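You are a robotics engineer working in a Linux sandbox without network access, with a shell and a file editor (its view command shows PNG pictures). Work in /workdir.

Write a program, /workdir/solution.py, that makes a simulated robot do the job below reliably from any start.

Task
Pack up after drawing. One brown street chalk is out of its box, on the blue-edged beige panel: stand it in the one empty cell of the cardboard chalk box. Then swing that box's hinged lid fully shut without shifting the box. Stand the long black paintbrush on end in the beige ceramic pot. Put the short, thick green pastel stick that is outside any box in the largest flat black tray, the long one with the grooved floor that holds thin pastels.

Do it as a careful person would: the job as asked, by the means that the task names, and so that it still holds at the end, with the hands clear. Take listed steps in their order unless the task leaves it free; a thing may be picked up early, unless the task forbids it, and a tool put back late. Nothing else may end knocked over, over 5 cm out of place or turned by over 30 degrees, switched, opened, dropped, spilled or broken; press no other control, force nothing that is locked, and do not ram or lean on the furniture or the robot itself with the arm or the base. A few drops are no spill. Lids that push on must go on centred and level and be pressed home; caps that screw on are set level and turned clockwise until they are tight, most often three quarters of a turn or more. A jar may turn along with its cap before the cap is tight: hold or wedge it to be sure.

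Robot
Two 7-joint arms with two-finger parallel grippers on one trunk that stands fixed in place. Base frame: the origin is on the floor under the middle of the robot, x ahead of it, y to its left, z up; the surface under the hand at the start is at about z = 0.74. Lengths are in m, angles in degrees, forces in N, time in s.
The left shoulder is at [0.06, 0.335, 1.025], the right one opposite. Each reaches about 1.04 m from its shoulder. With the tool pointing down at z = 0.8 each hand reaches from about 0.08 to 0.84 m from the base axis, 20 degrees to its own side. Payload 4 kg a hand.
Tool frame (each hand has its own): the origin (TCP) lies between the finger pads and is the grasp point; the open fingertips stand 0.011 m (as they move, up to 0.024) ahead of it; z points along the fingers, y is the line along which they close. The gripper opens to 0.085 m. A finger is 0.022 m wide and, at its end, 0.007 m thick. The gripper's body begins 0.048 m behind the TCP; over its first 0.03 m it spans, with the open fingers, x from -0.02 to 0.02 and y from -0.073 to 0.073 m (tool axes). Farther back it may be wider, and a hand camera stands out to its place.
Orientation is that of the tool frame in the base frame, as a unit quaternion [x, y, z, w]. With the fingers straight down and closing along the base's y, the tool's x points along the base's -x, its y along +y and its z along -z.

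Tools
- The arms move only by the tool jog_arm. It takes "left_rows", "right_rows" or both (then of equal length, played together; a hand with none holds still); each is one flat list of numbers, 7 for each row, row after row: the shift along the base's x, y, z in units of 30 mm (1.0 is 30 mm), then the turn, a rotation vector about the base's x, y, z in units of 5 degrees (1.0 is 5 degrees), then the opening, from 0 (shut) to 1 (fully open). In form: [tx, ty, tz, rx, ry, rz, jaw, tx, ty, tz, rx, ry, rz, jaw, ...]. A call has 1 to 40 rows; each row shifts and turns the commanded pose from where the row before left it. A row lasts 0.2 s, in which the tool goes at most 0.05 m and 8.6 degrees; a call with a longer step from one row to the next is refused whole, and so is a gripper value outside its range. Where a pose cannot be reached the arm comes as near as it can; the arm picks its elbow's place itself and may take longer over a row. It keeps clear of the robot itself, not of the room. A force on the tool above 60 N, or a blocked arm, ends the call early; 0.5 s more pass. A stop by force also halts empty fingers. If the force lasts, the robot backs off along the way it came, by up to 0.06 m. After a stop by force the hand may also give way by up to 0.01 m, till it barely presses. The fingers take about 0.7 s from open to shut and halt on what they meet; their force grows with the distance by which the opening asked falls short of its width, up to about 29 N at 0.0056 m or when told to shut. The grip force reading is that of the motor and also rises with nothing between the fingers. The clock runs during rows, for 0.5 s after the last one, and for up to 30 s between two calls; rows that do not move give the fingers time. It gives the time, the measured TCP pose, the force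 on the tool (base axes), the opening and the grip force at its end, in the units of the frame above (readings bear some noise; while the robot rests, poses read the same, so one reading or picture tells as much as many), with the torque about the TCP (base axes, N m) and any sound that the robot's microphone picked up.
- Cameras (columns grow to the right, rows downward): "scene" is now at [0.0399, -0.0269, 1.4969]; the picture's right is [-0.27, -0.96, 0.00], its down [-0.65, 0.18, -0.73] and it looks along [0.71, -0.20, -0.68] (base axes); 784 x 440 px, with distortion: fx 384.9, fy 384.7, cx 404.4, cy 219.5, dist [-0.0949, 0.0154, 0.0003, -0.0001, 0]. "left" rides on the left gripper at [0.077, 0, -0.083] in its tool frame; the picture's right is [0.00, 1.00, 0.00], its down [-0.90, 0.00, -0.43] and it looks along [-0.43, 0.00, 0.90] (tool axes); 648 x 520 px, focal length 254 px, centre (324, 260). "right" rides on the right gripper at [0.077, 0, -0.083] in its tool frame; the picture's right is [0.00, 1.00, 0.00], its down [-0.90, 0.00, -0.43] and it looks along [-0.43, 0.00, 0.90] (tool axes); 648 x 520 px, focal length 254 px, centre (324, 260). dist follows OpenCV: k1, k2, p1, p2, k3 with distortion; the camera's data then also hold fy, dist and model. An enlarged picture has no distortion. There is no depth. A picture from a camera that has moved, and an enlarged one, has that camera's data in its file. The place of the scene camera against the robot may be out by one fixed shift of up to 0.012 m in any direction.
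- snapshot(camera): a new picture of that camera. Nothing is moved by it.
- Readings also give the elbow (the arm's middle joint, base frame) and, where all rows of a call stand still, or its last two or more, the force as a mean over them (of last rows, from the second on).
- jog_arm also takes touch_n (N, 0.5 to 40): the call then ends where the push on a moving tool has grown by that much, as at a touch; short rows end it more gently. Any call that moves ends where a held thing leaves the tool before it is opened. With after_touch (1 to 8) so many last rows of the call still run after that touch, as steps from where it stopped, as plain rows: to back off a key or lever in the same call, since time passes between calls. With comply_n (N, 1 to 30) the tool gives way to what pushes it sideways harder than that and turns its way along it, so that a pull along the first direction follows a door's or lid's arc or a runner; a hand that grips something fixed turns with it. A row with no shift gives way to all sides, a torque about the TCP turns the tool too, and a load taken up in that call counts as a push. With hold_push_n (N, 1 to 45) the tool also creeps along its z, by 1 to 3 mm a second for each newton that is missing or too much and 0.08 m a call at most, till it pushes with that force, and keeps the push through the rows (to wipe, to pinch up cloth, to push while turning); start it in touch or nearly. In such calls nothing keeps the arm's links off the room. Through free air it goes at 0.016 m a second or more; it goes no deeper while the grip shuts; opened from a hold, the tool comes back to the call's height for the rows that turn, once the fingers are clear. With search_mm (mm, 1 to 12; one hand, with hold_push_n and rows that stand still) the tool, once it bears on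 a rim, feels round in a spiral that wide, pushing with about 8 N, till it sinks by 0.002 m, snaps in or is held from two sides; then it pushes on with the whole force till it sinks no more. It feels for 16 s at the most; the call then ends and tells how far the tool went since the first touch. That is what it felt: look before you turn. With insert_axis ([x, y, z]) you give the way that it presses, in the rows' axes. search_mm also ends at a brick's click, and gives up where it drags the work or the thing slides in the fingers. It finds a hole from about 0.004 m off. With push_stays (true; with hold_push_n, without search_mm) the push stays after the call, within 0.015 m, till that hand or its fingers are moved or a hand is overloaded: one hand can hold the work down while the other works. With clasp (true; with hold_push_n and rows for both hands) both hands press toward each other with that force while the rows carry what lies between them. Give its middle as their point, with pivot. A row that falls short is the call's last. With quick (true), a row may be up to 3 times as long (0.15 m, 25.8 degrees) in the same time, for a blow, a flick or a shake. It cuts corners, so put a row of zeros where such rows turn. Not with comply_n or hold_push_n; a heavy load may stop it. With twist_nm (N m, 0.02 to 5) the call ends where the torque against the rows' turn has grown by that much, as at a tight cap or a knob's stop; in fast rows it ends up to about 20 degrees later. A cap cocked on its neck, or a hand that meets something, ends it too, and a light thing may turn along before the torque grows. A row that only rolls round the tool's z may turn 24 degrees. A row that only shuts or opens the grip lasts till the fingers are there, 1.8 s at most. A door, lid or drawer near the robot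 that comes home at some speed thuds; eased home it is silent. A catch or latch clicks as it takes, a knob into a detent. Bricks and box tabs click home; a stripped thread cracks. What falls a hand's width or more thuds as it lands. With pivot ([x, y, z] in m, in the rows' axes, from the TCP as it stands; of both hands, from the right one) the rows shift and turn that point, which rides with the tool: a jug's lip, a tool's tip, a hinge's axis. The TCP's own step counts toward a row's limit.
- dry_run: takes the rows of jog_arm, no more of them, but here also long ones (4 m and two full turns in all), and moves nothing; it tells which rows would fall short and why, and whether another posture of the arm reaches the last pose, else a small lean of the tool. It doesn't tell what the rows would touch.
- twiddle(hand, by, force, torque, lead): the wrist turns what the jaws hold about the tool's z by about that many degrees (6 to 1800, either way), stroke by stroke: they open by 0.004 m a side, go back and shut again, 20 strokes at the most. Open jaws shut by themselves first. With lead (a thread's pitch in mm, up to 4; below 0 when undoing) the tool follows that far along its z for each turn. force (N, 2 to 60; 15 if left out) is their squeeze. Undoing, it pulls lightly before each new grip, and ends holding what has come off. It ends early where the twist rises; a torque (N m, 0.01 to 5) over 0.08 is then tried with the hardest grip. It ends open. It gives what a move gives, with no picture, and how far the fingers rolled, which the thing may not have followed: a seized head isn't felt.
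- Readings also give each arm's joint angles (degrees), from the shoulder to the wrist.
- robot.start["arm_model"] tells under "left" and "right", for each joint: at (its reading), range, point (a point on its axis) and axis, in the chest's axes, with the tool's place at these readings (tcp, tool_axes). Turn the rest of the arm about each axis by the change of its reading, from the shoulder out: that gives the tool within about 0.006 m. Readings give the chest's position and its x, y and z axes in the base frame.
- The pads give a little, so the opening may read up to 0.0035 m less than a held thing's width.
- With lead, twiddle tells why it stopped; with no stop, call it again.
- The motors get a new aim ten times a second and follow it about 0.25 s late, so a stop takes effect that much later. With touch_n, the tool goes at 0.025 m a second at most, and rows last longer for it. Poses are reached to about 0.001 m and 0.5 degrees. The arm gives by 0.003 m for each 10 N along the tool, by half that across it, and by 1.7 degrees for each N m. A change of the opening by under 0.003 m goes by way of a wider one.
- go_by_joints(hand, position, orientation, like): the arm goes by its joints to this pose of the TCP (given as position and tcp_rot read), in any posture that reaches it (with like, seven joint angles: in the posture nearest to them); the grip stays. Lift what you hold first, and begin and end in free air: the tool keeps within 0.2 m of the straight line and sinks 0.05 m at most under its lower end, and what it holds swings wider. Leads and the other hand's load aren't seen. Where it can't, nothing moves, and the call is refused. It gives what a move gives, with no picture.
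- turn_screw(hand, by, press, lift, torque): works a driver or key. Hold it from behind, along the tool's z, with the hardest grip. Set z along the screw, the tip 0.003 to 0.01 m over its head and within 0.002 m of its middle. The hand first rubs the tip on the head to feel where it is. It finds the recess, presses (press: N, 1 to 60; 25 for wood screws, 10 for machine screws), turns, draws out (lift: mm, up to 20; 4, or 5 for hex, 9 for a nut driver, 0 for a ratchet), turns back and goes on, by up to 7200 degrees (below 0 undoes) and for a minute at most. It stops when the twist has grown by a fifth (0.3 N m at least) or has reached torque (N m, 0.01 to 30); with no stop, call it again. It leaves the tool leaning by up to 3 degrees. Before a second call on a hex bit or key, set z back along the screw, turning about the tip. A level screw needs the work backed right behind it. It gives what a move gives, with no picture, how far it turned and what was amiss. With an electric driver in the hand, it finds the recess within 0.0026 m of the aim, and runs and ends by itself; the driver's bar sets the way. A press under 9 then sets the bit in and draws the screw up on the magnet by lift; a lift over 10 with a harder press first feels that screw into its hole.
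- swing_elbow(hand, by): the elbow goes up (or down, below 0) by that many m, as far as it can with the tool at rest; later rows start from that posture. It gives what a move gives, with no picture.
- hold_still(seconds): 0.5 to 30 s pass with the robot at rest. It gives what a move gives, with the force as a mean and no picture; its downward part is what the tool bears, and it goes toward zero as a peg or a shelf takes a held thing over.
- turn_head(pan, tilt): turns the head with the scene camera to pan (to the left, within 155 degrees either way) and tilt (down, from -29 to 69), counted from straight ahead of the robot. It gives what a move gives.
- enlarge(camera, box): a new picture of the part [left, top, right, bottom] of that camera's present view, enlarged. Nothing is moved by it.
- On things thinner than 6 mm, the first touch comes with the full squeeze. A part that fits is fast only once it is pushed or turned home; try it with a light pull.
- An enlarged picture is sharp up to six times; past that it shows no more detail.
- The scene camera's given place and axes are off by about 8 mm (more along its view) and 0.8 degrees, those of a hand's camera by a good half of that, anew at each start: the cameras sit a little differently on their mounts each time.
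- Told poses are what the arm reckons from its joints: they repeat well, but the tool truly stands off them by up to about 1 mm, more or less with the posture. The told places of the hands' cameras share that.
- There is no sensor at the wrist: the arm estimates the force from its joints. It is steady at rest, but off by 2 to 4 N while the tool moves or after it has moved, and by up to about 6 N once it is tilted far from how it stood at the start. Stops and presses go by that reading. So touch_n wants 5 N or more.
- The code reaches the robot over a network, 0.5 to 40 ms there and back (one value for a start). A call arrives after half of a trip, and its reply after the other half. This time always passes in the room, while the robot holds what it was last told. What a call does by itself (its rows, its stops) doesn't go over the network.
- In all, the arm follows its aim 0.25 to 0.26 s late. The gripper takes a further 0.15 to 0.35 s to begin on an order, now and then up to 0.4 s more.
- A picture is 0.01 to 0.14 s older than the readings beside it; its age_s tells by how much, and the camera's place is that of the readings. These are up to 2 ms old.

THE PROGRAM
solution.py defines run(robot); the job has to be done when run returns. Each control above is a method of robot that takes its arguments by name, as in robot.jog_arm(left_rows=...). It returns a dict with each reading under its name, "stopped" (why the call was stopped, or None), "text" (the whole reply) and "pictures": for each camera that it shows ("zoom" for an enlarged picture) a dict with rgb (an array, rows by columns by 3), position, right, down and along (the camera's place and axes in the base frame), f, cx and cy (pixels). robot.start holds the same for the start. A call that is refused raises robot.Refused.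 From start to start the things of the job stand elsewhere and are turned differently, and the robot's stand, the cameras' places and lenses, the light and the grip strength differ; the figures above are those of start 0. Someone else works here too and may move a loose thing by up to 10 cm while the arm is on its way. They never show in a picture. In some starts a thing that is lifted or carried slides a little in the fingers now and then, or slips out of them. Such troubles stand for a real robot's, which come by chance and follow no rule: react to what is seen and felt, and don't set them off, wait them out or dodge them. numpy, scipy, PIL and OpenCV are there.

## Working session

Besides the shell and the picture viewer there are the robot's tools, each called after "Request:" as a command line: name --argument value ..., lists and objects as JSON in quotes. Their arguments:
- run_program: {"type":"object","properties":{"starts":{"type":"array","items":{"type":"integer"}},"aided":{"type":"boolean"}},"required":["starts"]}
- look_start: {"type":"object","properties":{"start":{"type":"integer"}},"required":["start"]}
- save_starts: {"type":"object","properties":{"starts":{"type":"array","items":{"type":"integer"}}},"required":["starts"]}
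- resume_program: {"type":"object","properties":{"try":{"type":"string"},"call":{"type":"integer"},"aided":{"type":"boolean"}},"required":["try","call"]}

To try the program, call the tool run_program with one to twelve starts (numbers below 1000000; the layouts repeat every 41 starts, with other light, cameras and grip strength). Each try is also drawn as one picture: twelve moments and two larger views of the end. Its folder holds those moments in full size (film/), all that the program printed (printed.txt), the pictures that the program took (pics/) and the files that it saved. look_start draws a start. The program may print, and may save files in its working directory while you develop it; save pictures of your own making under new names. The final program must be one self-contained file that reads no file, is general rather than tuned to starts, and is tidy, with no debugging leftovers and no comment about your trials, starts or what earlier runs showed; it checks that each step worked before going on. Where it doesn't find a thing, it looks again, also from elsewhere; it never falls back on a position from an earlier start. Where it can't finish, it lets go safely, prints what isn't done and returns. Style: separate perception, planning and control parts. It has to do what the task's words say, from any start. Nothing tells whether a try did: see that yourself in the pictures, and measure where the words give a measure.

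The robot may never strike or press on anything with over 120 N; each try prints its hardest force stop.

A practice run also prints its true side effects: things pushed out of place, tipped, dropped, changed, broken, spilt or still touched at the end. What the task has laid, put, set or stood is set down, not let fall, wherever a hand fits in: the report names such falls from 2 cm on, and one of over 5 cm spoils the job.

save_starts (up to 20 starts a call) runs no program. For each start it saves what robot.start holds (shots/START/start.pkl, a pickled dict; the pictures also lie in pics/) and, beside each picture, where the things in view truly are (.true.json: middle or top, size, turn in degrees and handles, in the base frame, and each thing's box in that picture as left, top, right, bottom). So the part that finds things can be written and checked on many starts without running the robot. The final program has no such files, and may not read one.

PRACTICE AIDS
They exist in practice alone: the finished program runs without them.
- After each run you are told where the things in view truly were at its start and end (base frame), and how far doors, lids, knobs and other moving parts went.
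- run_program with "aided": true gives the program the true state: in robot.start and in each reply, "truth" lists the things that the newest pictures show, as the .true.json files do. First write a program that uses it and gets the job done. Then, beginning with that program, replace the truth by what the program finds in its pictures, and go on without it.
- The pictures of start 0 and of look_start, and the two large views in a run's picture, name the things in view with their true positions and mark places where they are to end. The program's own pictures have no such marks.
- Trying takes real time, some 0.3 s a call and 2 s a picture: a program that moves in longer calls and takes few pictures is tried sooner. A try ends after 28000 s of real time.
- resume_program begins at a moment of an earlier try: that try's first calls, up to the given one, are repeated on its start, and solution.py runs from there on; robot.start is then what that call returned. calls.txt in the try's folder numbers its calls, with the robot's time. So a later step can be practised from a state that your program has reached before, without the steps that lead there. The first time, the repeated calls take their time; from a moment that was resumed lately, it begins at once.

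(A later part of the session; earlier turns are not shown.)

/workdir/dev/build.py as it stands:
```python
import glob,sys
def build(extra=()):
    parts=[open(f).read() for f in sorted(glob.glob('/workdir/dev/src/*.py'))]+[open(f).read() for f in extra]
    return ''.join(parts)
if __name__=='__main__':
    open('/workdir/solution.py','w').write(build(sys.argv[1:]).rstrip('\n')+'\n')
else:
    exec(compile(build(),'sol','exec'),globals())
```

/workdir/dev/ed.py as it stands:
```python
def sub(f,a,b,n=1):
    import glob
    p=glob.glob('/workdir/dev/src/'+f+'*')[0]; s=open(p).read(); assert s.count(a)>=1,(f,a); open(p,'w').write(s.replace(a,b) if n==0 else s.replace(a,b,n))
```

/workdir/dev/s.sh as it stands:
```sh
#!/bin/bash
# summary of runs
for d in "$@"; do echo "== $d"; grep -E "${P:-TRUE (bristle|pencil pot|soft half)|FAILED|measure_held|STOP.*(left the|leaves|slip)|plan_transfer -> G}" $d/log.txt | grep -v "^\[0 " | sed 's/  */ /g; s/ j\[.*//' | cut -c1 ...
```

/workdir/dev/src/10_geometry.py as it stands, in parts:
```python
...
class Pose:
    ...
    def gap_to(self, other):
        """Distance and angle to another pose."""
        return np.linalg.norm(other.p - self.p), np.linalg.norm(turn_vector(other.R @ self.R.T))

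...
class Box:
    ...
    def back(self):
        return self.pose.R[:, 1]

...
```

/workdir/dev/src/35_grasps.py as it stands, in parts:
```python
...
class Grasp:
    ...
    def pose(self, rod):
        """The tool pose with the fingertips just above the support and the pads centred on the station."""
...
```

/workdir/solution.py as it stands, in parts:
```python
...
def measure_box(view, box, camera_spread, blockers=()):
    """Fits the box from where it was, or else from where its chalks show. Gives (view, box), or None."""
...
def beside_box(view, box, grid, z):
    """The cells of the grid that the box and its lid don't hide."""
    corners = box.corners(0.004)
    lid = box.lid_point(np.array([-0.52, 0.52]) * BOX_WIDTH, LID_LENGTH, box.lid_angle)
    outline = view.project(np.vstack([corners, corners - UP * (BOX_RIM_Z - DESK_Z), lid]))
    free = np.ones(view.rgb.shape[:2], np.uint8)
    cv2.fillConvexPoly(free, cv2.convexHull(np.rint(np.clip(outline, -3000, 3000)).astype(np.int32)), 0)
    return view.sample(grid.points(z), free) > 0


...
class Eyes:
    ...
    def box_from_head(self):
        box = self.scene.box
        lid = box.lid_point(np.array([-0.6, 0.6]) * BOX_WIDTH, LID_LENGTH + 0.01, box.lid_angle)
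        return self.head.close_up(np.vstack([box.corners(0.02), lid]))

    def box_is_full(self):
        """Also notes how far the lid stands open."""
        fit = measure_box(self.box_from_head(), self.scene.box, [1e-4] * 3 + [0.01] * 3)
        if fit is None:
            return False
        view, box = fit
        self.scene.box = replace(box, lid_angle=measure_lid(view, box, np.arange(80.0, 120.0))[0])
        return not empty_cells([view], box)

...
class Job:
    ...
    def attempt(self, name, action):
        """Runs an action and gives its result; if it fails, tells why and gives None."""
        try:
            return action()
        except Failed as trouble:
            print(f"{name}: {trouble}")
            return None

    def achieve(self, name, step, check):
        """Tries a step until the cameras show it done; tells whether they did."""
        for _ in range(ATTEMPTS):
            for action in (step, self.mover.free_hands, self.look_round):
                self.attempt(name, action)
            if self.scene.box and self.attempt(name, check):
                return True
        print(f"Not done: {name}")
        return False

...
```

```bash
cd /workdir/dev; python3 - <<'E'
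from ed import sub
sub('40','''            if stopped and touch and "as much as was asked" in stopped:
                return True
            distance, angle = self.pose.gap_to(last)
            if stopped or distance > 0.008 or angle > 4:
''','''            distance, angle = self.pose.gap_to(last)
            if touch and ("as much as was asked" in stopped if stopped else distance > 0.006):
                return True
            if stopped or distance > 0.012 or angle > 4:
''')
sub('40','''        """Goes through poses, one a row. With `touch` (N) it may end at a touch, and tells whether it did."""''',
'''        """Goes through poses, one a row. With `touch` (N), tells whether a touch ended the move or held it back."""''')
sub('50','ATTEMPTS = 4','ATTEMPTS = 5')
E
python3 build.py spy.py
```

```text
(no output)
```

Request:
run_program --starts '[16,17,18,19,20,21,22,23]' --aided true

```text
start 16: the program ran to its end; ended at 339 s after 162 calls; force stops 0; side effects: none; picture: runs/026_start16/film.png
truly, at the start (base frame, m): street chalk middle [0.969, 0.212, 0.761], turned -135.0 degrees; empty cell of the chalk box top [0.641, 0.178, 0.743], turned -135.0 degrees; chalk box lid middle [0.7, 0.078, 0.875], turned to 101.0 degrees (shut 0.0, open 112.0); bristle brush middle [0.679, -0.099, 0.746], turned -132.0 degrees; pencil pot middle [0.974, -0.2, 0.788], turned 179.0 degrees; soft half stick middle [0.523, 0.038, 0.747], turned -55.0 degrees; slotted pastel tray top [0.938, -0.541, 0.752], turned -135.0 degrees; street chalk middle [0.579, 0.116, 0.778], turned -149.0 degrees; street chalk middle [0.6, 0.137, 0.778], turned -149.0 degrees; street chalk middle [0.621, 0.157, 0.778], turned -149.0 degrees; street chalk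 middle [0.599, 0.096, 0.778], turned -149.0 degrees; street chalk middle [0.62, 0.117, 0.778], turned -149.0 degrees; street chalk middle [0.641, 0.137, 0.778], turned -149.0 degrees; street chalk middle [0.619, 0.076, 0.778], turned -149.0 degrees; street chalk middle [0.64, 0.097, 0.779], turned -149.0 degrees; street chalk middle [0.662, 0.199, 0.778], turned -149.0 degrees
truly, at the end (base frame, m): street chalk middle [0.641, 0.179, 0.778], turned -99.0 degrees; chalk box lid middle [0.649, 0.129, 0.816], turned to -0.0 degrees (shut 0.0, open 112.0); bristle brush middle [1.003, -0.196, 0.853], turned 7.0 degrees; pencil pot middle [0.974, -0.2, 0.788], turned 179.0 degrees; soft half stick middle [0.822, -0.428, 0.759], turned -75.0 degrees; slotted pastel tray top [0.938, -0.541, 0.752], turned -135.0 degrees
truly, parts that move: chalk box lid turns from 0 (shut) to 112 (open) degrees: 101 at the start, -0 to 101.1 on the way, -0 at the end; fixative spray trigger turns from 0 (shut) to 20 (open) degrees: -0 at the start, -0 to -0 on the way, -0 at the end
robot time 337.6 calls 162 pictures 57

start 17: the program ran to its end; ended at 344 s after 169 calls; force stops 0; side effects: none; picture: runs/026_start17/film.png
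truly, at the start (base frame, m): street chalk middle [0.969, 0.212, 0.761], turned -135.0 degrees; empty cell of the chalk box top [0.641, 0.178, 0.743], turned -135.0 degrees; chalk box lid middle [0.7, 0.078, 0.875], turned to 101.0 degrees (shut 0.0, open 112.0); bristle brush middle [0.679, -0.099, 0.746], turned -132.0 degrees; pencil pot middle [0.951, -0.193, 0.788], turned -66.0 degrees; soft half stick middle [0.41, 0.001, 0.747], turned 140.0 degrees; slotted pastel tray top [0.938, -0.541, 0.752], turned -135.0 degrees; electric pencil sharpener middle [0.601, -0.297, 0.801], turned -135.0 degrees; street chalk middle [0.579, 0.116, 0.778], turned -149.0 degrees; street chalk middle [0.6, 0.137, 0.778], turned -149.0 degrees; street chalk middle [0.599, 0.096, 0.778], turned -149.0 degrees; street chalk middle [0.621, 0.157, 0.778], turned -149.0 degrees; shavings tray middle [0.592, -0.288, 0.765], turned -135.0 degrees; street chalk middle [0.62, 0.117, 0.778], turned -149.0 degrees; street chalk middle [0.641, 0.137, 0.778], turned -149.0 degrees; street chalk middle [0.619, 0.076, 0.778], turned -149.0 degrees
truly, at the end (base frame, m): street chalk middle [0.64, 0.179, 0.778], turned -84.0 degrees; chalk box lid middle [0.649, 0.129, 0.816], turned to -0.0 degrees (shut 0.0, open 112.0); bristle brush middle [0.979, -0.188, 0.839], turned 11.0 degrees; pencil pot middle [0.951, -0.193, 0.788], turned -66.0 degrees; soft half stick middle [0.824, -0.429, 0.759], turned 31.0 degrees; slotted pastel tray top [0.938, -0.541, 0.752], turned -135.0 degrees
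truly, parts that move: chalk box lid turns from 0 (shut) to 112 (open) degrees: 101 at the start, -0 to 101.1 on the way, -0 at the end; fixative spray trigger turns from 0 (shut) to 20 (open) degrees: -0 at the start, -0 to -0 on the way, -0 at the end
robot time 343.0 calls 169 pictures 57

start 18: the program ran to its end; ended at 359 s after 178 calls; force stops 0; side effects: none; picture: runs/026_start18/film.png
truly, at the start (base frame, m): street chalk middle [0.969, 0.212, 0.761], turned -135.0 degrees; empty cell of the chalk box top [0.641, 0.178, 0.743], turned -135.0 degrees; chalk box lid middle [0.7, 0.078, 0.875], turned to 101.0 degrees (shut 0.0, open 112.0); bristle brush middle [0.555, -0.128, 0.746], turned 138.0 degrees; pencil pot middle [0.974, -0.171, 0.788], turned 31.0 degrees; soft half stick middle [0.512, 0.183, 0.747], turned -41.0 degrees; slotted pastel tray top [0.938, -0.541, 0.752], turned -135.0 degrees; electric pencil sharpener middle [0.601, -0.297, 0.801], turned -135.0 degrees; shavings tray middle [0.592, -0.288, 0.765], turned -135.0 degrees; street chalk middle [0.579, 0.116, 0.778], turned -149.0 degrees; street chalk middle [0.6, 0.137, 0.778], turned -149.0 degrees; street chalk middle [0.599, 0.096, 0.778], turned -149.0 degrees; street chalk middle [0.621, 0.157, 0.778], turned -149.0 degrees; street chalk middle [0.62, 0.117, 0.778], turned -149.0 degrees; street chalk middle [0.641, 0.137, 0.778], turned -149.0 degrees; street chalk middle [0.619, 0.076, 0.778], turned -149.0 degrees
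truly, at the end (base frame, m): street chalk middle [0.641, 0.179, 0.778], turned -70.0 degrees; chalk box lid middle [0.649, 0.129, 0.816], turned to -0.0 degrees (shut 0.0, open 112.0); bristle brush middle [1.005, -0.168, 0.852], turned 9.0 degrees; pencil pot middle [0.974, -0.171, 0.788], turned 31.0 degrees; soft half stick middle [0.821, -0.428, 0.759], turned -15.0 degrees; slotted pastel tray top [0.938, -0.541, 0.752], turned -135.0 degrees
truly, parts that move: chalk box lid turns from 0 (shut) to 112 (open) degrees: 101 at the start, -0 to 101.1 on the way, -0 at the end; fixative spray trigger turns from 0 (shut) to 20 (open) degrees: -0 at the start, -0 to -0 on the way, -0 at the end
stand the brush in the pot: the brush is no longer where it was seen
robot time 357.9 calls 178 pictures 64

start 19: the program ran to its end; ended at 365 s after 188 calls; force stops 0; side effects: none; picture: runs/026_start19/film.png
truly, at the start (base frame, m): street chalk middle [0.969, 0.212, 0.761], turned -135.0 degrees; empty cell of the chalk box top [0.641, 0.178, 0.743], turned -135.0 degrees; chalk box lid middle [0.7, 0.078, 0.875], turned to 101.0 degrees (shut 0.0, open 112.0); bristle brush middle [0.508, -0.028, 0.746], turned 30.0 degrees; pencil pot middle [0.972, -0.184, 0.788], turned 46.0 degrees; soft half stick middle [0.503, 0.091, 0.747], turned 116.0 degrees; slotted pastel tray top [0.938, -0.541, 0.752], turned -135.0 degrees; street chalk middle [0.579, 0.116, 0.778], turned -149.0 degrees; street chalk middle [0.6, 0.137, 0.778], turned -149.0 degrees; street chalk middle [0.599, 0.096, 0.778], turned -149.0 degrees; street chalk middle [0.621, 0.157, 0.778], turned -149.0 degrees; street chalk middle [0.62, 0.117, 0.778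], turned -149.0 degrees; street chalk middle [0.619, 0.076, 0.778], turned -149.0 degrees; street chalk middle [0.641, 0.137, 0.778], turned -149.0 degrees; electric pencil sharpener middle [0.601, -0.297, 0.801], turned -135.0 degrees; street chalk middle [0.64, 0.097, 0.779], turned -149.0 degrees
truly, at the end (base frame, m): street chalk middle [0.641, 0.179, 0.778], turned -82.0 degrees; chalk box lid middle [0.649, 0.129, 0.816], turned to -0.0 degrees (shut 0.0, open 112.0); bristle brush middle [1.002, -0.18, 0.852], turned 18.0 degrees; pencil pot middle [0.972, -0.184, 0.788], turned 46.0 degrees; soft half stick middle [0.822, -0.43, 0.759], turned 105.0 degrees; slotted pastel tray top [0.938, -0.541, 0.752], turned -135.0 degrees
truly, parts that move: chalk box lid turns from 0 (shut) to 112 (open) degrees: 101 at the start, -0 to 101 on the way, -0 at the end; fixative spray trigger turns from 0 (shut) to 20 (open) degrees: -0 at the start, -0 to -0 on the way, -0 at the end
stand the brush in the pot: the brush is no longer where it was seen
robot time 363.8 calls 188 pictures 67

start 20: the program ran to its end; ended at 332 s after 161 calls; force stops 0; side effects: none; picture: runs/026_start20/film.png
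truly, at the start (base frame, m): street chalk middle [1.004, 0.248, 0.761], turned -135.0 degrees; chalk box lid middle [0.735, 0.114, 0.875], turned to 101.0 degrees (shut 0.0, open 112.0); bristle brush middle [0.714, -0.064, 0.746], turned -132.0 degrees; pencil pot middle [0.947, -0.206, 0.788], turned 148.0 degrees; soft half stick middle [0.562, -0.047, 0.747], turned 21.0 degrees; slotted pastel tray top [0.974, -0.505, 0.752], turned -135.0 degrees; electric pencil sharpener middle [0.636, -0.262, 0.801], turned -135.0 degrees; shavings tray middle [0.627, -0.252, 0.765], turned -135.0 degrees; soft half stick middle [0.721, -0.198, 0.747], turned -135.0 degrees; sanding paddle middle [0.694, -0.001, 0.743], turned -132.0 degrees
truly, at the end (base frame, m): street chalk middle [0.677, 0.214, 0.778], turned -72.0 degrees; chalk box lid middle [0.685, 0.164, 0.816], turned to -0.0 degrees (shut 0.0, open 112.0); bristle brush middle [0.976, -0.203, 0.853], turned 8.0 degrees; pencil pot middle [0.947, -0.205, 0.788], turned 148.0 degrees; soft half stick middle [0.859, -0.393, 0.759], turned 2.0 degrees; slotted pastel tray top [0.974, -0.505, 0.752], turned -135.0 degrees
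truly, parts that move: chalk box lid turns from 0 (shut) to 112 (open) degrees: 101 at the start, -0 to 101.1 on the way, -0 at the end; fixative spray trigger turns from 0 (shut) to 20 (open) degrees: -0 at the start, -0 to -0 on the way, -0 at the end
robot time 330.6 calls 161 pictures 56

start 21: the program ran to its end; ended at 321 s after 165 calls; force stops 0; side effects: none; picture: runs/026_start21/film.png
truly, at the start (base frame, m): street chalk middle [0.969, 0.212, 0.761], turned -135.0 degrees; empty cell of the chalk box top [0.641, 0.178, 0.743], turned -135.0 degrees; chalk box lid middle [0.7, 0.078, 0.875], turned to 101.0 degrees (shut 0.0, open 112.0); bristle brush middle [0.491, -0.089, 0.746], turned 114.0 degrees; pencil pot middle [0.972, -0.206, 0.788], turned -8.0 degrees; soft half stick middle [0.503, 0.067, 0.747], turned -10.0 degrees; slotted pastel tray top [0.938, -0.541, 0.752], turned -135.0 degrees; electric pencil sharpener middle [0.601, -0.297, 0.801], turned -135.0 degrees; street chalk middle [0.579, 0.116, 0.778], turned -149.0 degrees; street chalk middle [0.6, 0.137, 0.778], turned -149.0 degrees; shavings tray middle [0.592, -0.288, 0.765], turned -135.0 degrees; street chalk middle [0.621, 0.157, 0.778], turned -149.0 degrees; street chalk middle [0.599, 0.096, 0.778], turned -149.0 degrees; street chalk middle [0.62, 0.117, 0.778], turned -149.0 degrees; street chalk middle [0.641, 0.137, 0.778], turned -149.0 degrees; street chalk middle [0.619, 0.076, 0.778], turned -149.0 degrees
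truly, at the end (base frame, m): street chalk middle [0.641, 0.178, 0.778], turned -87.0 degrees; chalk box lid middle [0.649, 0.129, 0.816], turned to -0.0 degrees (shut 0.0, open 112.0); bristle brush middle [1.001, -0.2, 0.853], turned 8.0 degrees; pencil pot middle [0.972, -0.206, 0.788], turned -8.0 degrees; soft half stick middle [0.821, -0.426, 0.759], turned -15.0 degrees; slotted pastel tray top [0.938, -0.541, 0.752], turned -135.0 degrees
truly, parts that move: chalk box lid turns from 0 (shut) to 112 (open) degrees: 101 at the start, -0 to 101.1 on the way, -0 at the end; fixative spray trigger turns from 0 (shut) to 20 (open) degrees: -0 at the start, -0 to -0 on the way, -0 at the end
robot time 320.1 calls 165 pictures 56

start 22: the program ran to its end; ended at 328 s after 165 calls; force stops 0; side effects: none; picture: runs/026_start22/film.png
truly, at the start (base frame, m): street chalk middle [0.969, 0.212, 0.761], turned -135.0 degrees; empty cell of the chalk box top [0.641, 0.178, 0.743], turned -135.0 degrees; chalk box lid middle [0.7, 0.078, 0.875], turned to 101.0 degrees (shut 0.0, open 112.0); bristle brush middle [0.679, -0.099, 0.746], turned -132.0 degrees; pencil pot middle [0.974, -0.247, 0.788], turned -80.0 degrees; soft half stick middle [0.479, 0.07, 0.747], turned -179.0 degrees; slotted pastel tray top [0.938, -0.541, 0.752], turned -135.0 degrees; electric pencil sharpener middle [0.601, -0.297, 0.801], turned -135.0 degrees; shavings tray middle [0.592, -0.288, 0.765], turned -135.0 degrees; street chalk middle [0.579, 0.116, 0.778], turned -149.0 degrees; street chalk middle [0.6, 0.137, 0.778], turned -149.0 degrees; street chalk middle [0.621, 0.157, 0.778], turned -149.0 degrees; street chalk middle [0.599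, 0.096, 0.778], turned -149.0 degrees; street chalk middle [0.62, 0.117, 0.778], turned -149.0 degrees; street chalk middle [0.641, 0.137, 0.778], turned -149.0 degrees; street chalk middle [0.619, 0.076, 0.778], turned -149.0 degrees
truly, at the end (base frame, m): street chalk middle [0.64, 0.178, 0.778], turned -85.0 degrees; chalk box lid middle [0.649, 0.129, 0.816], turned to -0.0 degrees (shut 0.0, open 112.0); bristle brush middle [1.004, -0.244, 0.853], turned 6.0 degrees; pencil pot middle [0.974, -0.247, 0.788], turned -80.0 degrees; soft half stick middle [0.822, -0.429, 0.759], turned -180.0 degrees; slotted pastel tray top [0.938, -0.541, 0.752], turned -135.0 degrees
truly, parts that move: chalk box lid turns from 0 (shut) to 112 (open) degrees: 101 at the start, -0 to 101 on the way, -0 at the end; fixative spray trigger turns from 0 (shut) to 20 (open) degrees: -0 at the start, -0 to -0 on the way, -0 at the end
robot time 327.0 calls 165 pictures 56

start 23: the program ran to its end; ended at 408 s after 207 calls; force stops 0; side effects: none; picture: runs/026_start23/film.png
truly, at the start (base frame, m): street chalk middle [0.969, 0.142, 0.761], turned -135.0 degrees; empty cell of the chalk box top [0.641, 0.107, 0.743], turned -135.0 degrees; chalk box lid middle [0.7, 0.008, 0.875], turned to 101.0 degrees (shut 0.0, open 112.0); bristle brush middle [0.679, -0.17, 0.746], turned -132.0 degrees; pencil pot middle [0.972, -0.331, 0.788], turned -64.0 degrees; soft half stick middle [0.416, -0.124, 0.747], turned 98.0 degrees; slotted pastel tray top [0.938, -0.611, 0.752], turned -135.0 degrees; street chalk middle [0.579, 0.045, 0.778], turned -149.0 degrees; street chalk middle [0.6, 0.066, 0.778], turned -149.0 degrees; street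 chalk middle [0.621, 0.087, 0.778], turned -149.0 degrees; street chalk middle [0.599, 0.025, 0.778], turned -149.0 degrees; street chalk middle [0.62, 0.046, 0.778], turned -149.0 degrees; street chalk middle [0.641, 0.067, 0.778], turned -149.0 degrees; street chalk middle [0.662, 0.128, 0.778], turned -149.0 degrees; street chalk middle [0.661, 0.087, 0.778], turned -149.0 degrees; street chalk middle [0.619, 0.005, 0.778], turned -149.0 degrees
truly, at the end (base frame, m): street chalk middle [0.641, 0.106, 0.778], turned -82.0 degrees; empty cell of the chalk box top [0.641, 0.107, 0.743], turned -135.0 degrees; chalk box lid middle [0.649, 0.058, 0.816], turned to -0.0 degrees (shut 0.0, open 112.0); bristle brush middle [1.002, -0.33, 0.852], turned -2.0 degrees; pencil pot middle [0.972, -0.331, 0.788], turned -64.0 degrees; soft half stick middle [0.822, -0.498, 0.759], turned 15.0 degrees; slotted pastel tray top [0.938, -0.611, 0.752], turned -135.0 degrees
truly, parts that move: chalk box lid turns from 0 (shut) to 112 (open) degrees: 101 at the start, -0 to 101 on the way, -0 at the end; fixative spray trigger turns from 0 (shut) to 20 (open) degrees: -0 at the start, -0 to -0 on the way, -0 at the end
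stand the brush in the pot: the brush is no longer where it was seen
robot time 407.1 calls 207 pictures 71
```

```bash
cd /workdir/runs; P="TRUE (bristle|pencil pot)|FAILED|measure_held|SOUND|plan_transfer -> G|look_at_rod" ../dev/s.sh 026_start{17,18,19,23}
```

```text
== 026_start17
[41 c19 p12] plan_transfer -> Grasp(270,28,True,0.000)
[64 c24 p13] look_at_rod -> Rod([0.9691 0.2102 0.7615] h45.1 t0.0) 
[64 c24 p13] plan_transfer -> Grasp(270,28,True,0.000)
[73 c29 p14] look_at_rod -> Rod([0.969 0.211 0.7615] h45.0 t0.0) 
[73 c29 p14] plan_transfer -> Grasp(274,28,True,0.000)
[84 c34 p15] look_at_rod -> Rod([0.9693 0.211 0.7615] h45.1 t0.0) 
[87 c37 p16] look_at_rod -> Rod([0.9698 0.2117 0.7615] h45.0 t0.0) 
[104 c49 p18] look_at_rod -> Rod([0.8492 0.3297 0.7525] h40.7 t0.0) 
[104 c49 p18] plan_transfer -> Grasp(0,35.0,True,-0.027)
[123 c55 p19] look_at_rod -> Rod([0.8503 0.3308 0.7525] h41.0 t0.0) 
[126 c58 p20] look_at_rod -> Rod([0.8493 0.3309 0.7525] h40.8 t0.0) 
[237 c111 p37] plan_transfer -> Grasp(180,76,False,0.017)
[253 c117 p38] look_at_rod -> Rod([ 0.6791 -0.0995 0.746 ] h-131.9 t0.0) 
[257 c120 p39] look_at_rod -> Rod([ 0.6791 -0.0994 0.746 ] h-131.9 t0.0) 
[278 c129 p40] TRUE bristle brush [0.965, -0.189, 0.964] 11.0 82 tool[-14.4 -0.3 25.7] dip21.9 w0.0125
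[278 c129 p41] measure_held_brush -> Held([-0.0138 -0. 0.0263] pitch15.2 yaw0.1) 
[298 c138 p42] TRUE bristle brush [0.979, -0.188, 0.839] 11.0 57 
[298 c147 p52] plan_transfer -> Grasp(0,70,True,0.000)
[315 c152 p53] look_at_rod -> Rod([0.4105 0.0011 0.747 ] h140.0 t0.0) 
[317 c155 p54] look_at_rod -> Rod([0.4102 0.0017 0.747 ] h140.0 t0.0) 
== 026_start18
[41 c19 p12] plan_transfer -> Grasp(270,28,True,0.000)
[64 c24 p13] look_at_rod -> Rod([0.9695 0.2109 0.7615] h45.1 t0.0) 
[67 c27 p14] look_at_rod -> Rod([0.9692 0.2111 0.7615] h45.1 t0.0) 
[85 c39 p16] look_at_rod -> Rod([0.849 0.3296 0.7525] h44.6 t0.0) 
[85 c39 p16] plan_transfer -> Grasp(0,35.0,True,-0.027)
[103 c45 p17] look_at_rod -> Rod([0.8488 0.3314 0.7525] h44.9 t0.0) 
[105 c48 p18] look_at_rod -> Rod([0.8486 0.3309 0.7525] h45.0 t0.0) 
[214 c98 p34] plan_transfer -> Grasp(180,70,False,0.025)
[228 c104 p35] look_at_rod -> Rod([ 0.5533 -0.127 0.746 ] h138.8 t0.0) 
[231 c107 p35] TRUE bristle brush [0.517, -0.066, 0.746] 135.0 0 tool[56.7 21.3 40.3] dip70.0 w0.038
[231 c107 p36] look_at_rod FAILED the brush is no longer where it was seen
[231 c107 p36] stand_brush FAILED the brush is no longer where it was seen
[258 c121 p44] plan_transfer -> Grasp(180,70,False,0.025)
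[272 c127 p45] look_at_rod -> Rod([ 0.5164 -0.0659 0.746 ] h135.6 t0.0) 
[275 c130 p46] look_at_rod -> Rod([ 0.5176 -0.0669 0.746 ] h135.6 t0.0) 
[294 c138 p47] TRUE bristle brush [0.99, -0.169, 0.965] 7.0 82 tool[-18.1 -0.3 29.7] dip27.9 w0.0125
[294 c138 p48] measure_held_brush -> Held([-0.0184 -0.0001 0.0308] pitch21.9 yaw0.2) 
[313 c147 p49] TRUE bristle brush [1.005, -0.168, 0.852] 9.0 77 
[313 c156 p59] plan_transfer -> Grasp(180,80,True,0.000)
[329 c161 p60] look_at_rod -> Rod([0.5123 0.1807 0.747 ] h138.0 t0.0) 
[332 c164 p61] look_at_rod -> Rod([0.513 0.1814 0.747 ] h138.0 t0.0) 
== 026_start19
[41 c19 p12] plan_transfer -> Grasp(270,40,True,0.000)
[59 c24 p13] look_at_rod -> Rod([0.9688 0.2134 0.7615] h45.2 t0.0) 
[59 c24 p13] plan_transfer -> Grasp(270,28,True,0.000)
[69 c29 p14] look_at_rod -> Rod([0.9689 0.2129 0.7615] h45.2 t0.0) 
[72 c32 p15] look_at_rod -> Rod([0.9693 0.2125 0.7615] h45.2 t0.0) 
[90 c44 p17] look_at_rod -> Rod([0.8493 0.3297 0.7525] h44.4 t0.0) 
[90 c44 p17] plan_transfer -> Grasp(0,35.0,True,-0.027)
[108 c50 p18] look_at_rod -> Rod([0.8477 0.3295 0.7525] h44.9 t0.0) 
[111 c53 p19] look_at_rod -> Rod([0.8487 0.3301 0.7525] h44.9 t0.0) 
[190 c87 p26] SOUND ['heard: thud']
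[226 c107 p36] plan_transfer -> Grasp(180,76,False,0.025)
[237 c113 p37] look_at_rod -> Rod([ 0.5084 -0.0283 0.746 ] h30.6 t0.0) 
[240 c116 p37] TRUE bristle brush [0.523, -0.092, 0.746] 23.0 88 
[240 c116 p38] look_at_rod FAILED the brush is no longer where it was seen
[240 c116 p38] stand_brush FAILED the brush is no longer where it was seen
[265 c131 p47] plan_transfer -> Grasp(180,76,False,0.025)
[277 c137 p48] look_at_rod -> Rod([ 0.5236 -0.0921 0.746 ] h20.6 t0.0) 
[281 c140 p49] look_at_rod -> Rod([ 0.5248 -0.0909 0.746 ] h20.6 t0.0) 
[297 c148 p50] TRUE bristle brush [0.989, -0.18, 0.961] 31.0 88 tool[-24. 1.1 29. ] dip22.1 w0.0125
[297 c148 p51] measure_held_brush -> Held([-0.0223 0.0001 0.0282] pitch15.7 yaw-0.3) 
[319 c157 p52] TRUE bristle brush [1.002, -0.18, 0.852] 18.0 88 
[319 c166 p62] plan_transfer -> Grasp(270,70,True,0.000)
[336 c171 p63] look_at_rod -> Rod([0.5042 0.0913 0.747 ] h116.0 t0.0) 
[338 c174 p64] look_at_rod -> Rod([0.5038 0.0909 0.747 ] h116.0 t0.0) 
== 026_start23
[42 c19 p12] plan_transfer -> Grasp(270,28,True,0.000)
[61 c24 p13] look_at_rod -> Rod([0.9686 0.141 0.7615] h44.7 t0.0) 
[64 c27 p14] look_at_rod -> Rod([0.9692 0.1408 0.7615] h44.8 t0.0) 
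[82 c39 p16] look_at_rod -> Rod([0.8804 0.2701 0.7525] h41.1 t0.0) 
[82 c39 p16] plan_transfer -> Grasp(0,35.0,True,-0.027)
[100 c45 p17] look_at_rod -> Rod([0.8805 0.2703 0.7525] h41.3 t0.0) 
[102 c48 p18] look_at_rod -> Rod([0.8805 0.2706 0.7525] h41.1 t0.0) 
[214 c104 p35] plan_transfer -> Grasp(180,76,False,0.017)
[233 c110 p36] look_at_rod -> Rod([ 0.6796 -0.1692 0.746 ] h-131.9 t0.0) 
[236 c113 p36] TRUE bristle brush [0.709, -0.212, 0.746] -124.0 18 tool[ 6.2 -50.2 56.7] dip76.1 w0.0375
[236 c113 p37] look_at_rod FAILED the brush is no longer where it was seen
[236 c113 p37] stand_brush FAILED the brush is no longer where it was seen
[269 c129 p47] plan_transfer -> Grasp(0,70,True,0.075)
[284 c135 p48] look_at_rod -> Rod([ 0.7083 -0.2135 0.746 ] h-123.1 t0.0) 
[287 c138 p49] look_at_rod -> Rod([ 0.7083 -0.2135 0.746 ] h-123.1 t0.0) cpu4
[309 c150 p50] TRUE bristle brush [0.521, -0.119, 0.746] -96.0 18 
[309 c150 p51] look_at_rod -> Rod([ 0.5212 -0.1213 0.746 ] h-95.0 t0.0) 
[309 c150 p51] plan_transfer -> Grasp(180,70,False,0.025)
[322 c156 p52] look_at_rod -> Rod([ 0.5212 -0.1201 0.746 ] h-95.0 t0.0) 
[325 c159 p53] look_at_rod -> Rod([ 0.5213 -0.1177 0.746 ] h-95.0 t0.0) 
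[342 c167 p54] TRUE bristle brush [0.987, -0.329, 0.962] -4.0 82 tool[-21. 0.5 29.9] dip27.9 w0.0124
[342 c167 p55] measure_held_brush -> Held([-0.0194 -0.0001 0.0306] pitch21.4 yaw0.3) 
[363 c176 p56] TRUE bristle brush [1.002, -0.33, 0.852] -2.0 77 
[363 c185 p66] plan_transfer -> Grasp(0,70,True,0.000)
[379 c190 p67] look_at_rod -> Rod([ 0.4158 -0.1232 0.747 ] h98.0 t0.0) 
[382 c193 p68] look_at_rod -> Rod([ 0.4165 -0.123 0.747 ] h100.0 t0.0) 
```

```bash
cd /workdir/dev; python3 - <<'E'
from ed import sub
sub('24','''    """The cells of the grid that the box and its lid don't hide."""
''','''    """The cells of the grid that the box and its lid don't hide."""
    if box is None:
        return np.ones(grid.shape, bool)
''')
sub('45','''        fit = measure_box(self.box_from_head(), self.scene.box, [1e-4] * 3 + [0.01] * 3)
''','''        fit = self.scene.box and measure_box(self.box_from_head(), self.scene.box, [1e-4] * 3 + [0.01] * 3)
''')
sub('50','''            if self.scene.box and self.attempt(name, check):''','''            if self.attempt(name, check):''')
sub('50','''        except Failed as trouble:
            print(f"{name}: {trouble}")''','''        except (Failed, *UNREADABLE) as trouble:
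            print(f"{name}: {trouble}")''')
sub('50','''ATTEMPTS = 5
''','''ATTEMPTS = 5
UNREADABLE = (ValueError, IndexError, cv2.error)    # what a picture that shows nothing of use may raise
''')
E
python3 build.py; awk 'length>120{print FILENAME":"FNR": "length}' src/*.py | wc -l; python3 - <<'E'
import re,ast
s=open('/workdir/solution.py').read(); t=ast.parse(s)
names=set()
for n in ast.walk(t):
    if isinstance(n,(ast.FunctionDef,ast.ClassDef)): names.add(n.name)
    if isinstance(n,ast.Name) and isinstance(n.ctx,ast.Store): names.add(n.id)
    if isinstance(n,ast.arg): names.add(n.arg)
    if isinstance(n,ast.Attribute) and isinstance(n.ctx,ast.Store): names.add(n.attr)
print([n for n in names if len(re.findall(r'\b'+n+r'\b',s))<2])
# unused locals / args
for f in ast.walk(t):
    if isinstance(f,ast.FunctionDef):
        st={n.id for n in ast.walk(f) if isinstance(n,ast.Name) and isinstance(n.ctx,ast.Store)}|{a.arg for a in f.args.args}
        ld={n.id for n in ast.walk(f) if isinstance(n,ast.Name) and isinstance(n.ctx,ast.Load)}
        u=st-ld-{'_','self'}
        if u: print(f.name,u)
E
awk 'length>120{print FILENAME":"FNR":"$0}' src/*.py | sed 's/src\///; s/_[a-z]*.py//'
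```

```text
35
['__matmul__']
largest_blob {'count'}
standing_grasps {'chalk'}
brush_grasps {'brush'}
10:157:        return [Rod(self.pose.apply([*self.cell_xy(*cell), CHALK_TOP_Z - CHALK_LENGTH / 2]), UP, CHALK_LENGTH, CHALK_RADIUS)
20:23:        return View(np.asarray(picture["rgb"]), Pose(np.array(picture["position"]), Rotation.from_matrix(axes).as_matrix()),
21:41:    normal *= np.where(((view.project(outline.points + 1e-4 * outline.across) - pixels) * normal).sum(1) < 0, -1, 1)[:, None]
21:77:            return np.concatenate([((view.project(outline.points) - pixels) * normal).sum(1)[mask] for (view, outline, _),
21:99:        passes = np.sort((np.array([[-0.5], [0.5]]) * rod.length - high) / np.where(abs(rise) < 1e-9, 1e-9, rise), axis=0)
21:114:        parts.append(np.broadcast_arrays(rod.at(np.linspace(-0.45, 0.45, 36) * rod.length) + rod.radius * outward, rod.axis, outward))
21:133:    return [Rod.between(*tool.apply(np.array([a, b]) * [1, side, 1]), radius) for a, b, radius in limbs for side in (1, -1)]
21:165:    outside, inside = (view.sample(fingers.points + side * fingers.across - shifts, light) for side in (0.0015, -0.0015))
22:24:    return sum(cv2.filter2D(part(field).astype(np.float32), -1, part(kernel).astype(np.float32)) for part in (np.real, np.imag))
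22:38:        score = sum(padded[row:row + grid.shape[0], column:column + grid.shape[1]] for column, row, _ in offsets) / len(cells)
22:99:    rings = np.mean([cv2.dilate(ring_response(edge_field(3 * view.flat(grid, CHALK_TOP_Z)), radius, heading_of(box.back)),
22:107:    field = cv2.GaussianBlur(np.dstack([field.real, field.imag]).astype(np.float32), (0, 0), 0.001 / view.pixel_size(box.middle))
23:36:            score = score * np.maximum(cv2.filter2D(image.astype(np.float32), -1, kernel, borderType=cv2.BORDER_CONSTANT), 0)
23:69:    return [(dark, [(1.0, -0.108, -0.03, 0, 0.002), (-1.0, -0.108, -0.03, 0.009, 0.015), (-0.3, -0.125, -0.11, 0, 0.002)]),
23:119:    ends = (replace(BRUSH, layers=lambda *place, end=end: [brush_layers(*place)[end]], least_score=0.35) for end in (0, -1))
23:129:    sharp, soft = (cv2.GaussianBlur(np.sqrt(view.rgb + np.float32(8)), (0, 0), blur * millimetre) for blur in (0.3, 1.2))
24:87:    masks = [cv2.morphologyEx(view.painted(DESK_GRID, z, sharpener_teal).astype(np.uint8), cv2.MORPH_OPEN, DESK_GRID.disc(0.002))
24:97:    black, coloured = (share_around(view.painted(DESK_GRID, TRAY_FLOOR_Z, paint), DESK_GRID, 0.035) for paint in (tray_black, vivid))
30:25:        self.tool = chest @ Pose(np.array(model["tcp"]), Rotation.from_matrix(np.array(model["tool_axes"]).T).as_matrix())
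30:228:        return self.chain.drawn_in(pose.raised(height), max(EASY_REACH, min(self.chain.reach(pose), MAX_REACH) - height / 5))
30:232:        shifts = [0.0, *(distance * level(heading) for distance in np.arange(0.005, 0.05, 0.005) for heading in range(0, 360, 20))]
30:233:        return next((above for above in (self.above(pose.moved(shift), 0.035) for shift in shifts) if self.fits(above, body)), None)
35:42:        return replace(held, centre=held.centre * [1, 0, 1], axis=unit(held.axis * ([0, 1, 0] if self.by_ends else [1, 0, 1])))
35:58:                + [(side, extra, 0.0) for side in (90, 270) for extra in (0, -4, 4, -8, 8, -12, 12, -16, 16, -20, 20, -26, 26)])
35:63:                        for side, extra, station in ways for dip in (28, 40, 50, 60, 70, 80, 90) for camera_up in (True, False)])
35:124:                        + pose.gap_to(goal)[1] / 200, goal) for goal, extra in goals(grasp, rod) if router.fits(goal, loaded)),
35:224:    return [DESK_GRID.point(column, row, DESK_Z) for row, column in itertools.islice(peaks(score, DESK_GRID, 0.08, 0.2), 4)]
40:19:        self.left, self.right = (Arm(self, side, Chain(robot.start["arm_model"][side], chest)) for side in ("left", "right"))
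40:137:                                   orientation=Rotation.from_matrix(pose.R).as_quat().tolist(), like=list(map(float, joints)))
40:194:        ways = [(strain + 0.1 * rank, pose, joints) for rank, pose in enumerate(poses) for _, joints, strain in router.ways_in(pose, body)]
40:204:            found = self.router(arm, slack).carry(arm.joints, arm.pose, goal, self.body(arm), self.scene.spots_to_shun())
45:81:        for name, place in (("pot", find_pot(view, DESK_GRID)), ("bowl", find_bowl(view)), ("sharpener", find_sharpener(view))):
50:73:        for slack, carrier in itertools.product((False, True), sorted(self.rig.arms, key=lambda other: other is not arm)):
50:154:            return box.pose.inverse().apply(held.carried(arm.pose).at(held.length / 2)) - [*box.cell_xy(*box.empty_cell), 0]
50:234:        scene.tray_spot = self.search("empty part of the grooved tray", lambda camera: seek_tray_spot(camera, shoulders))
```

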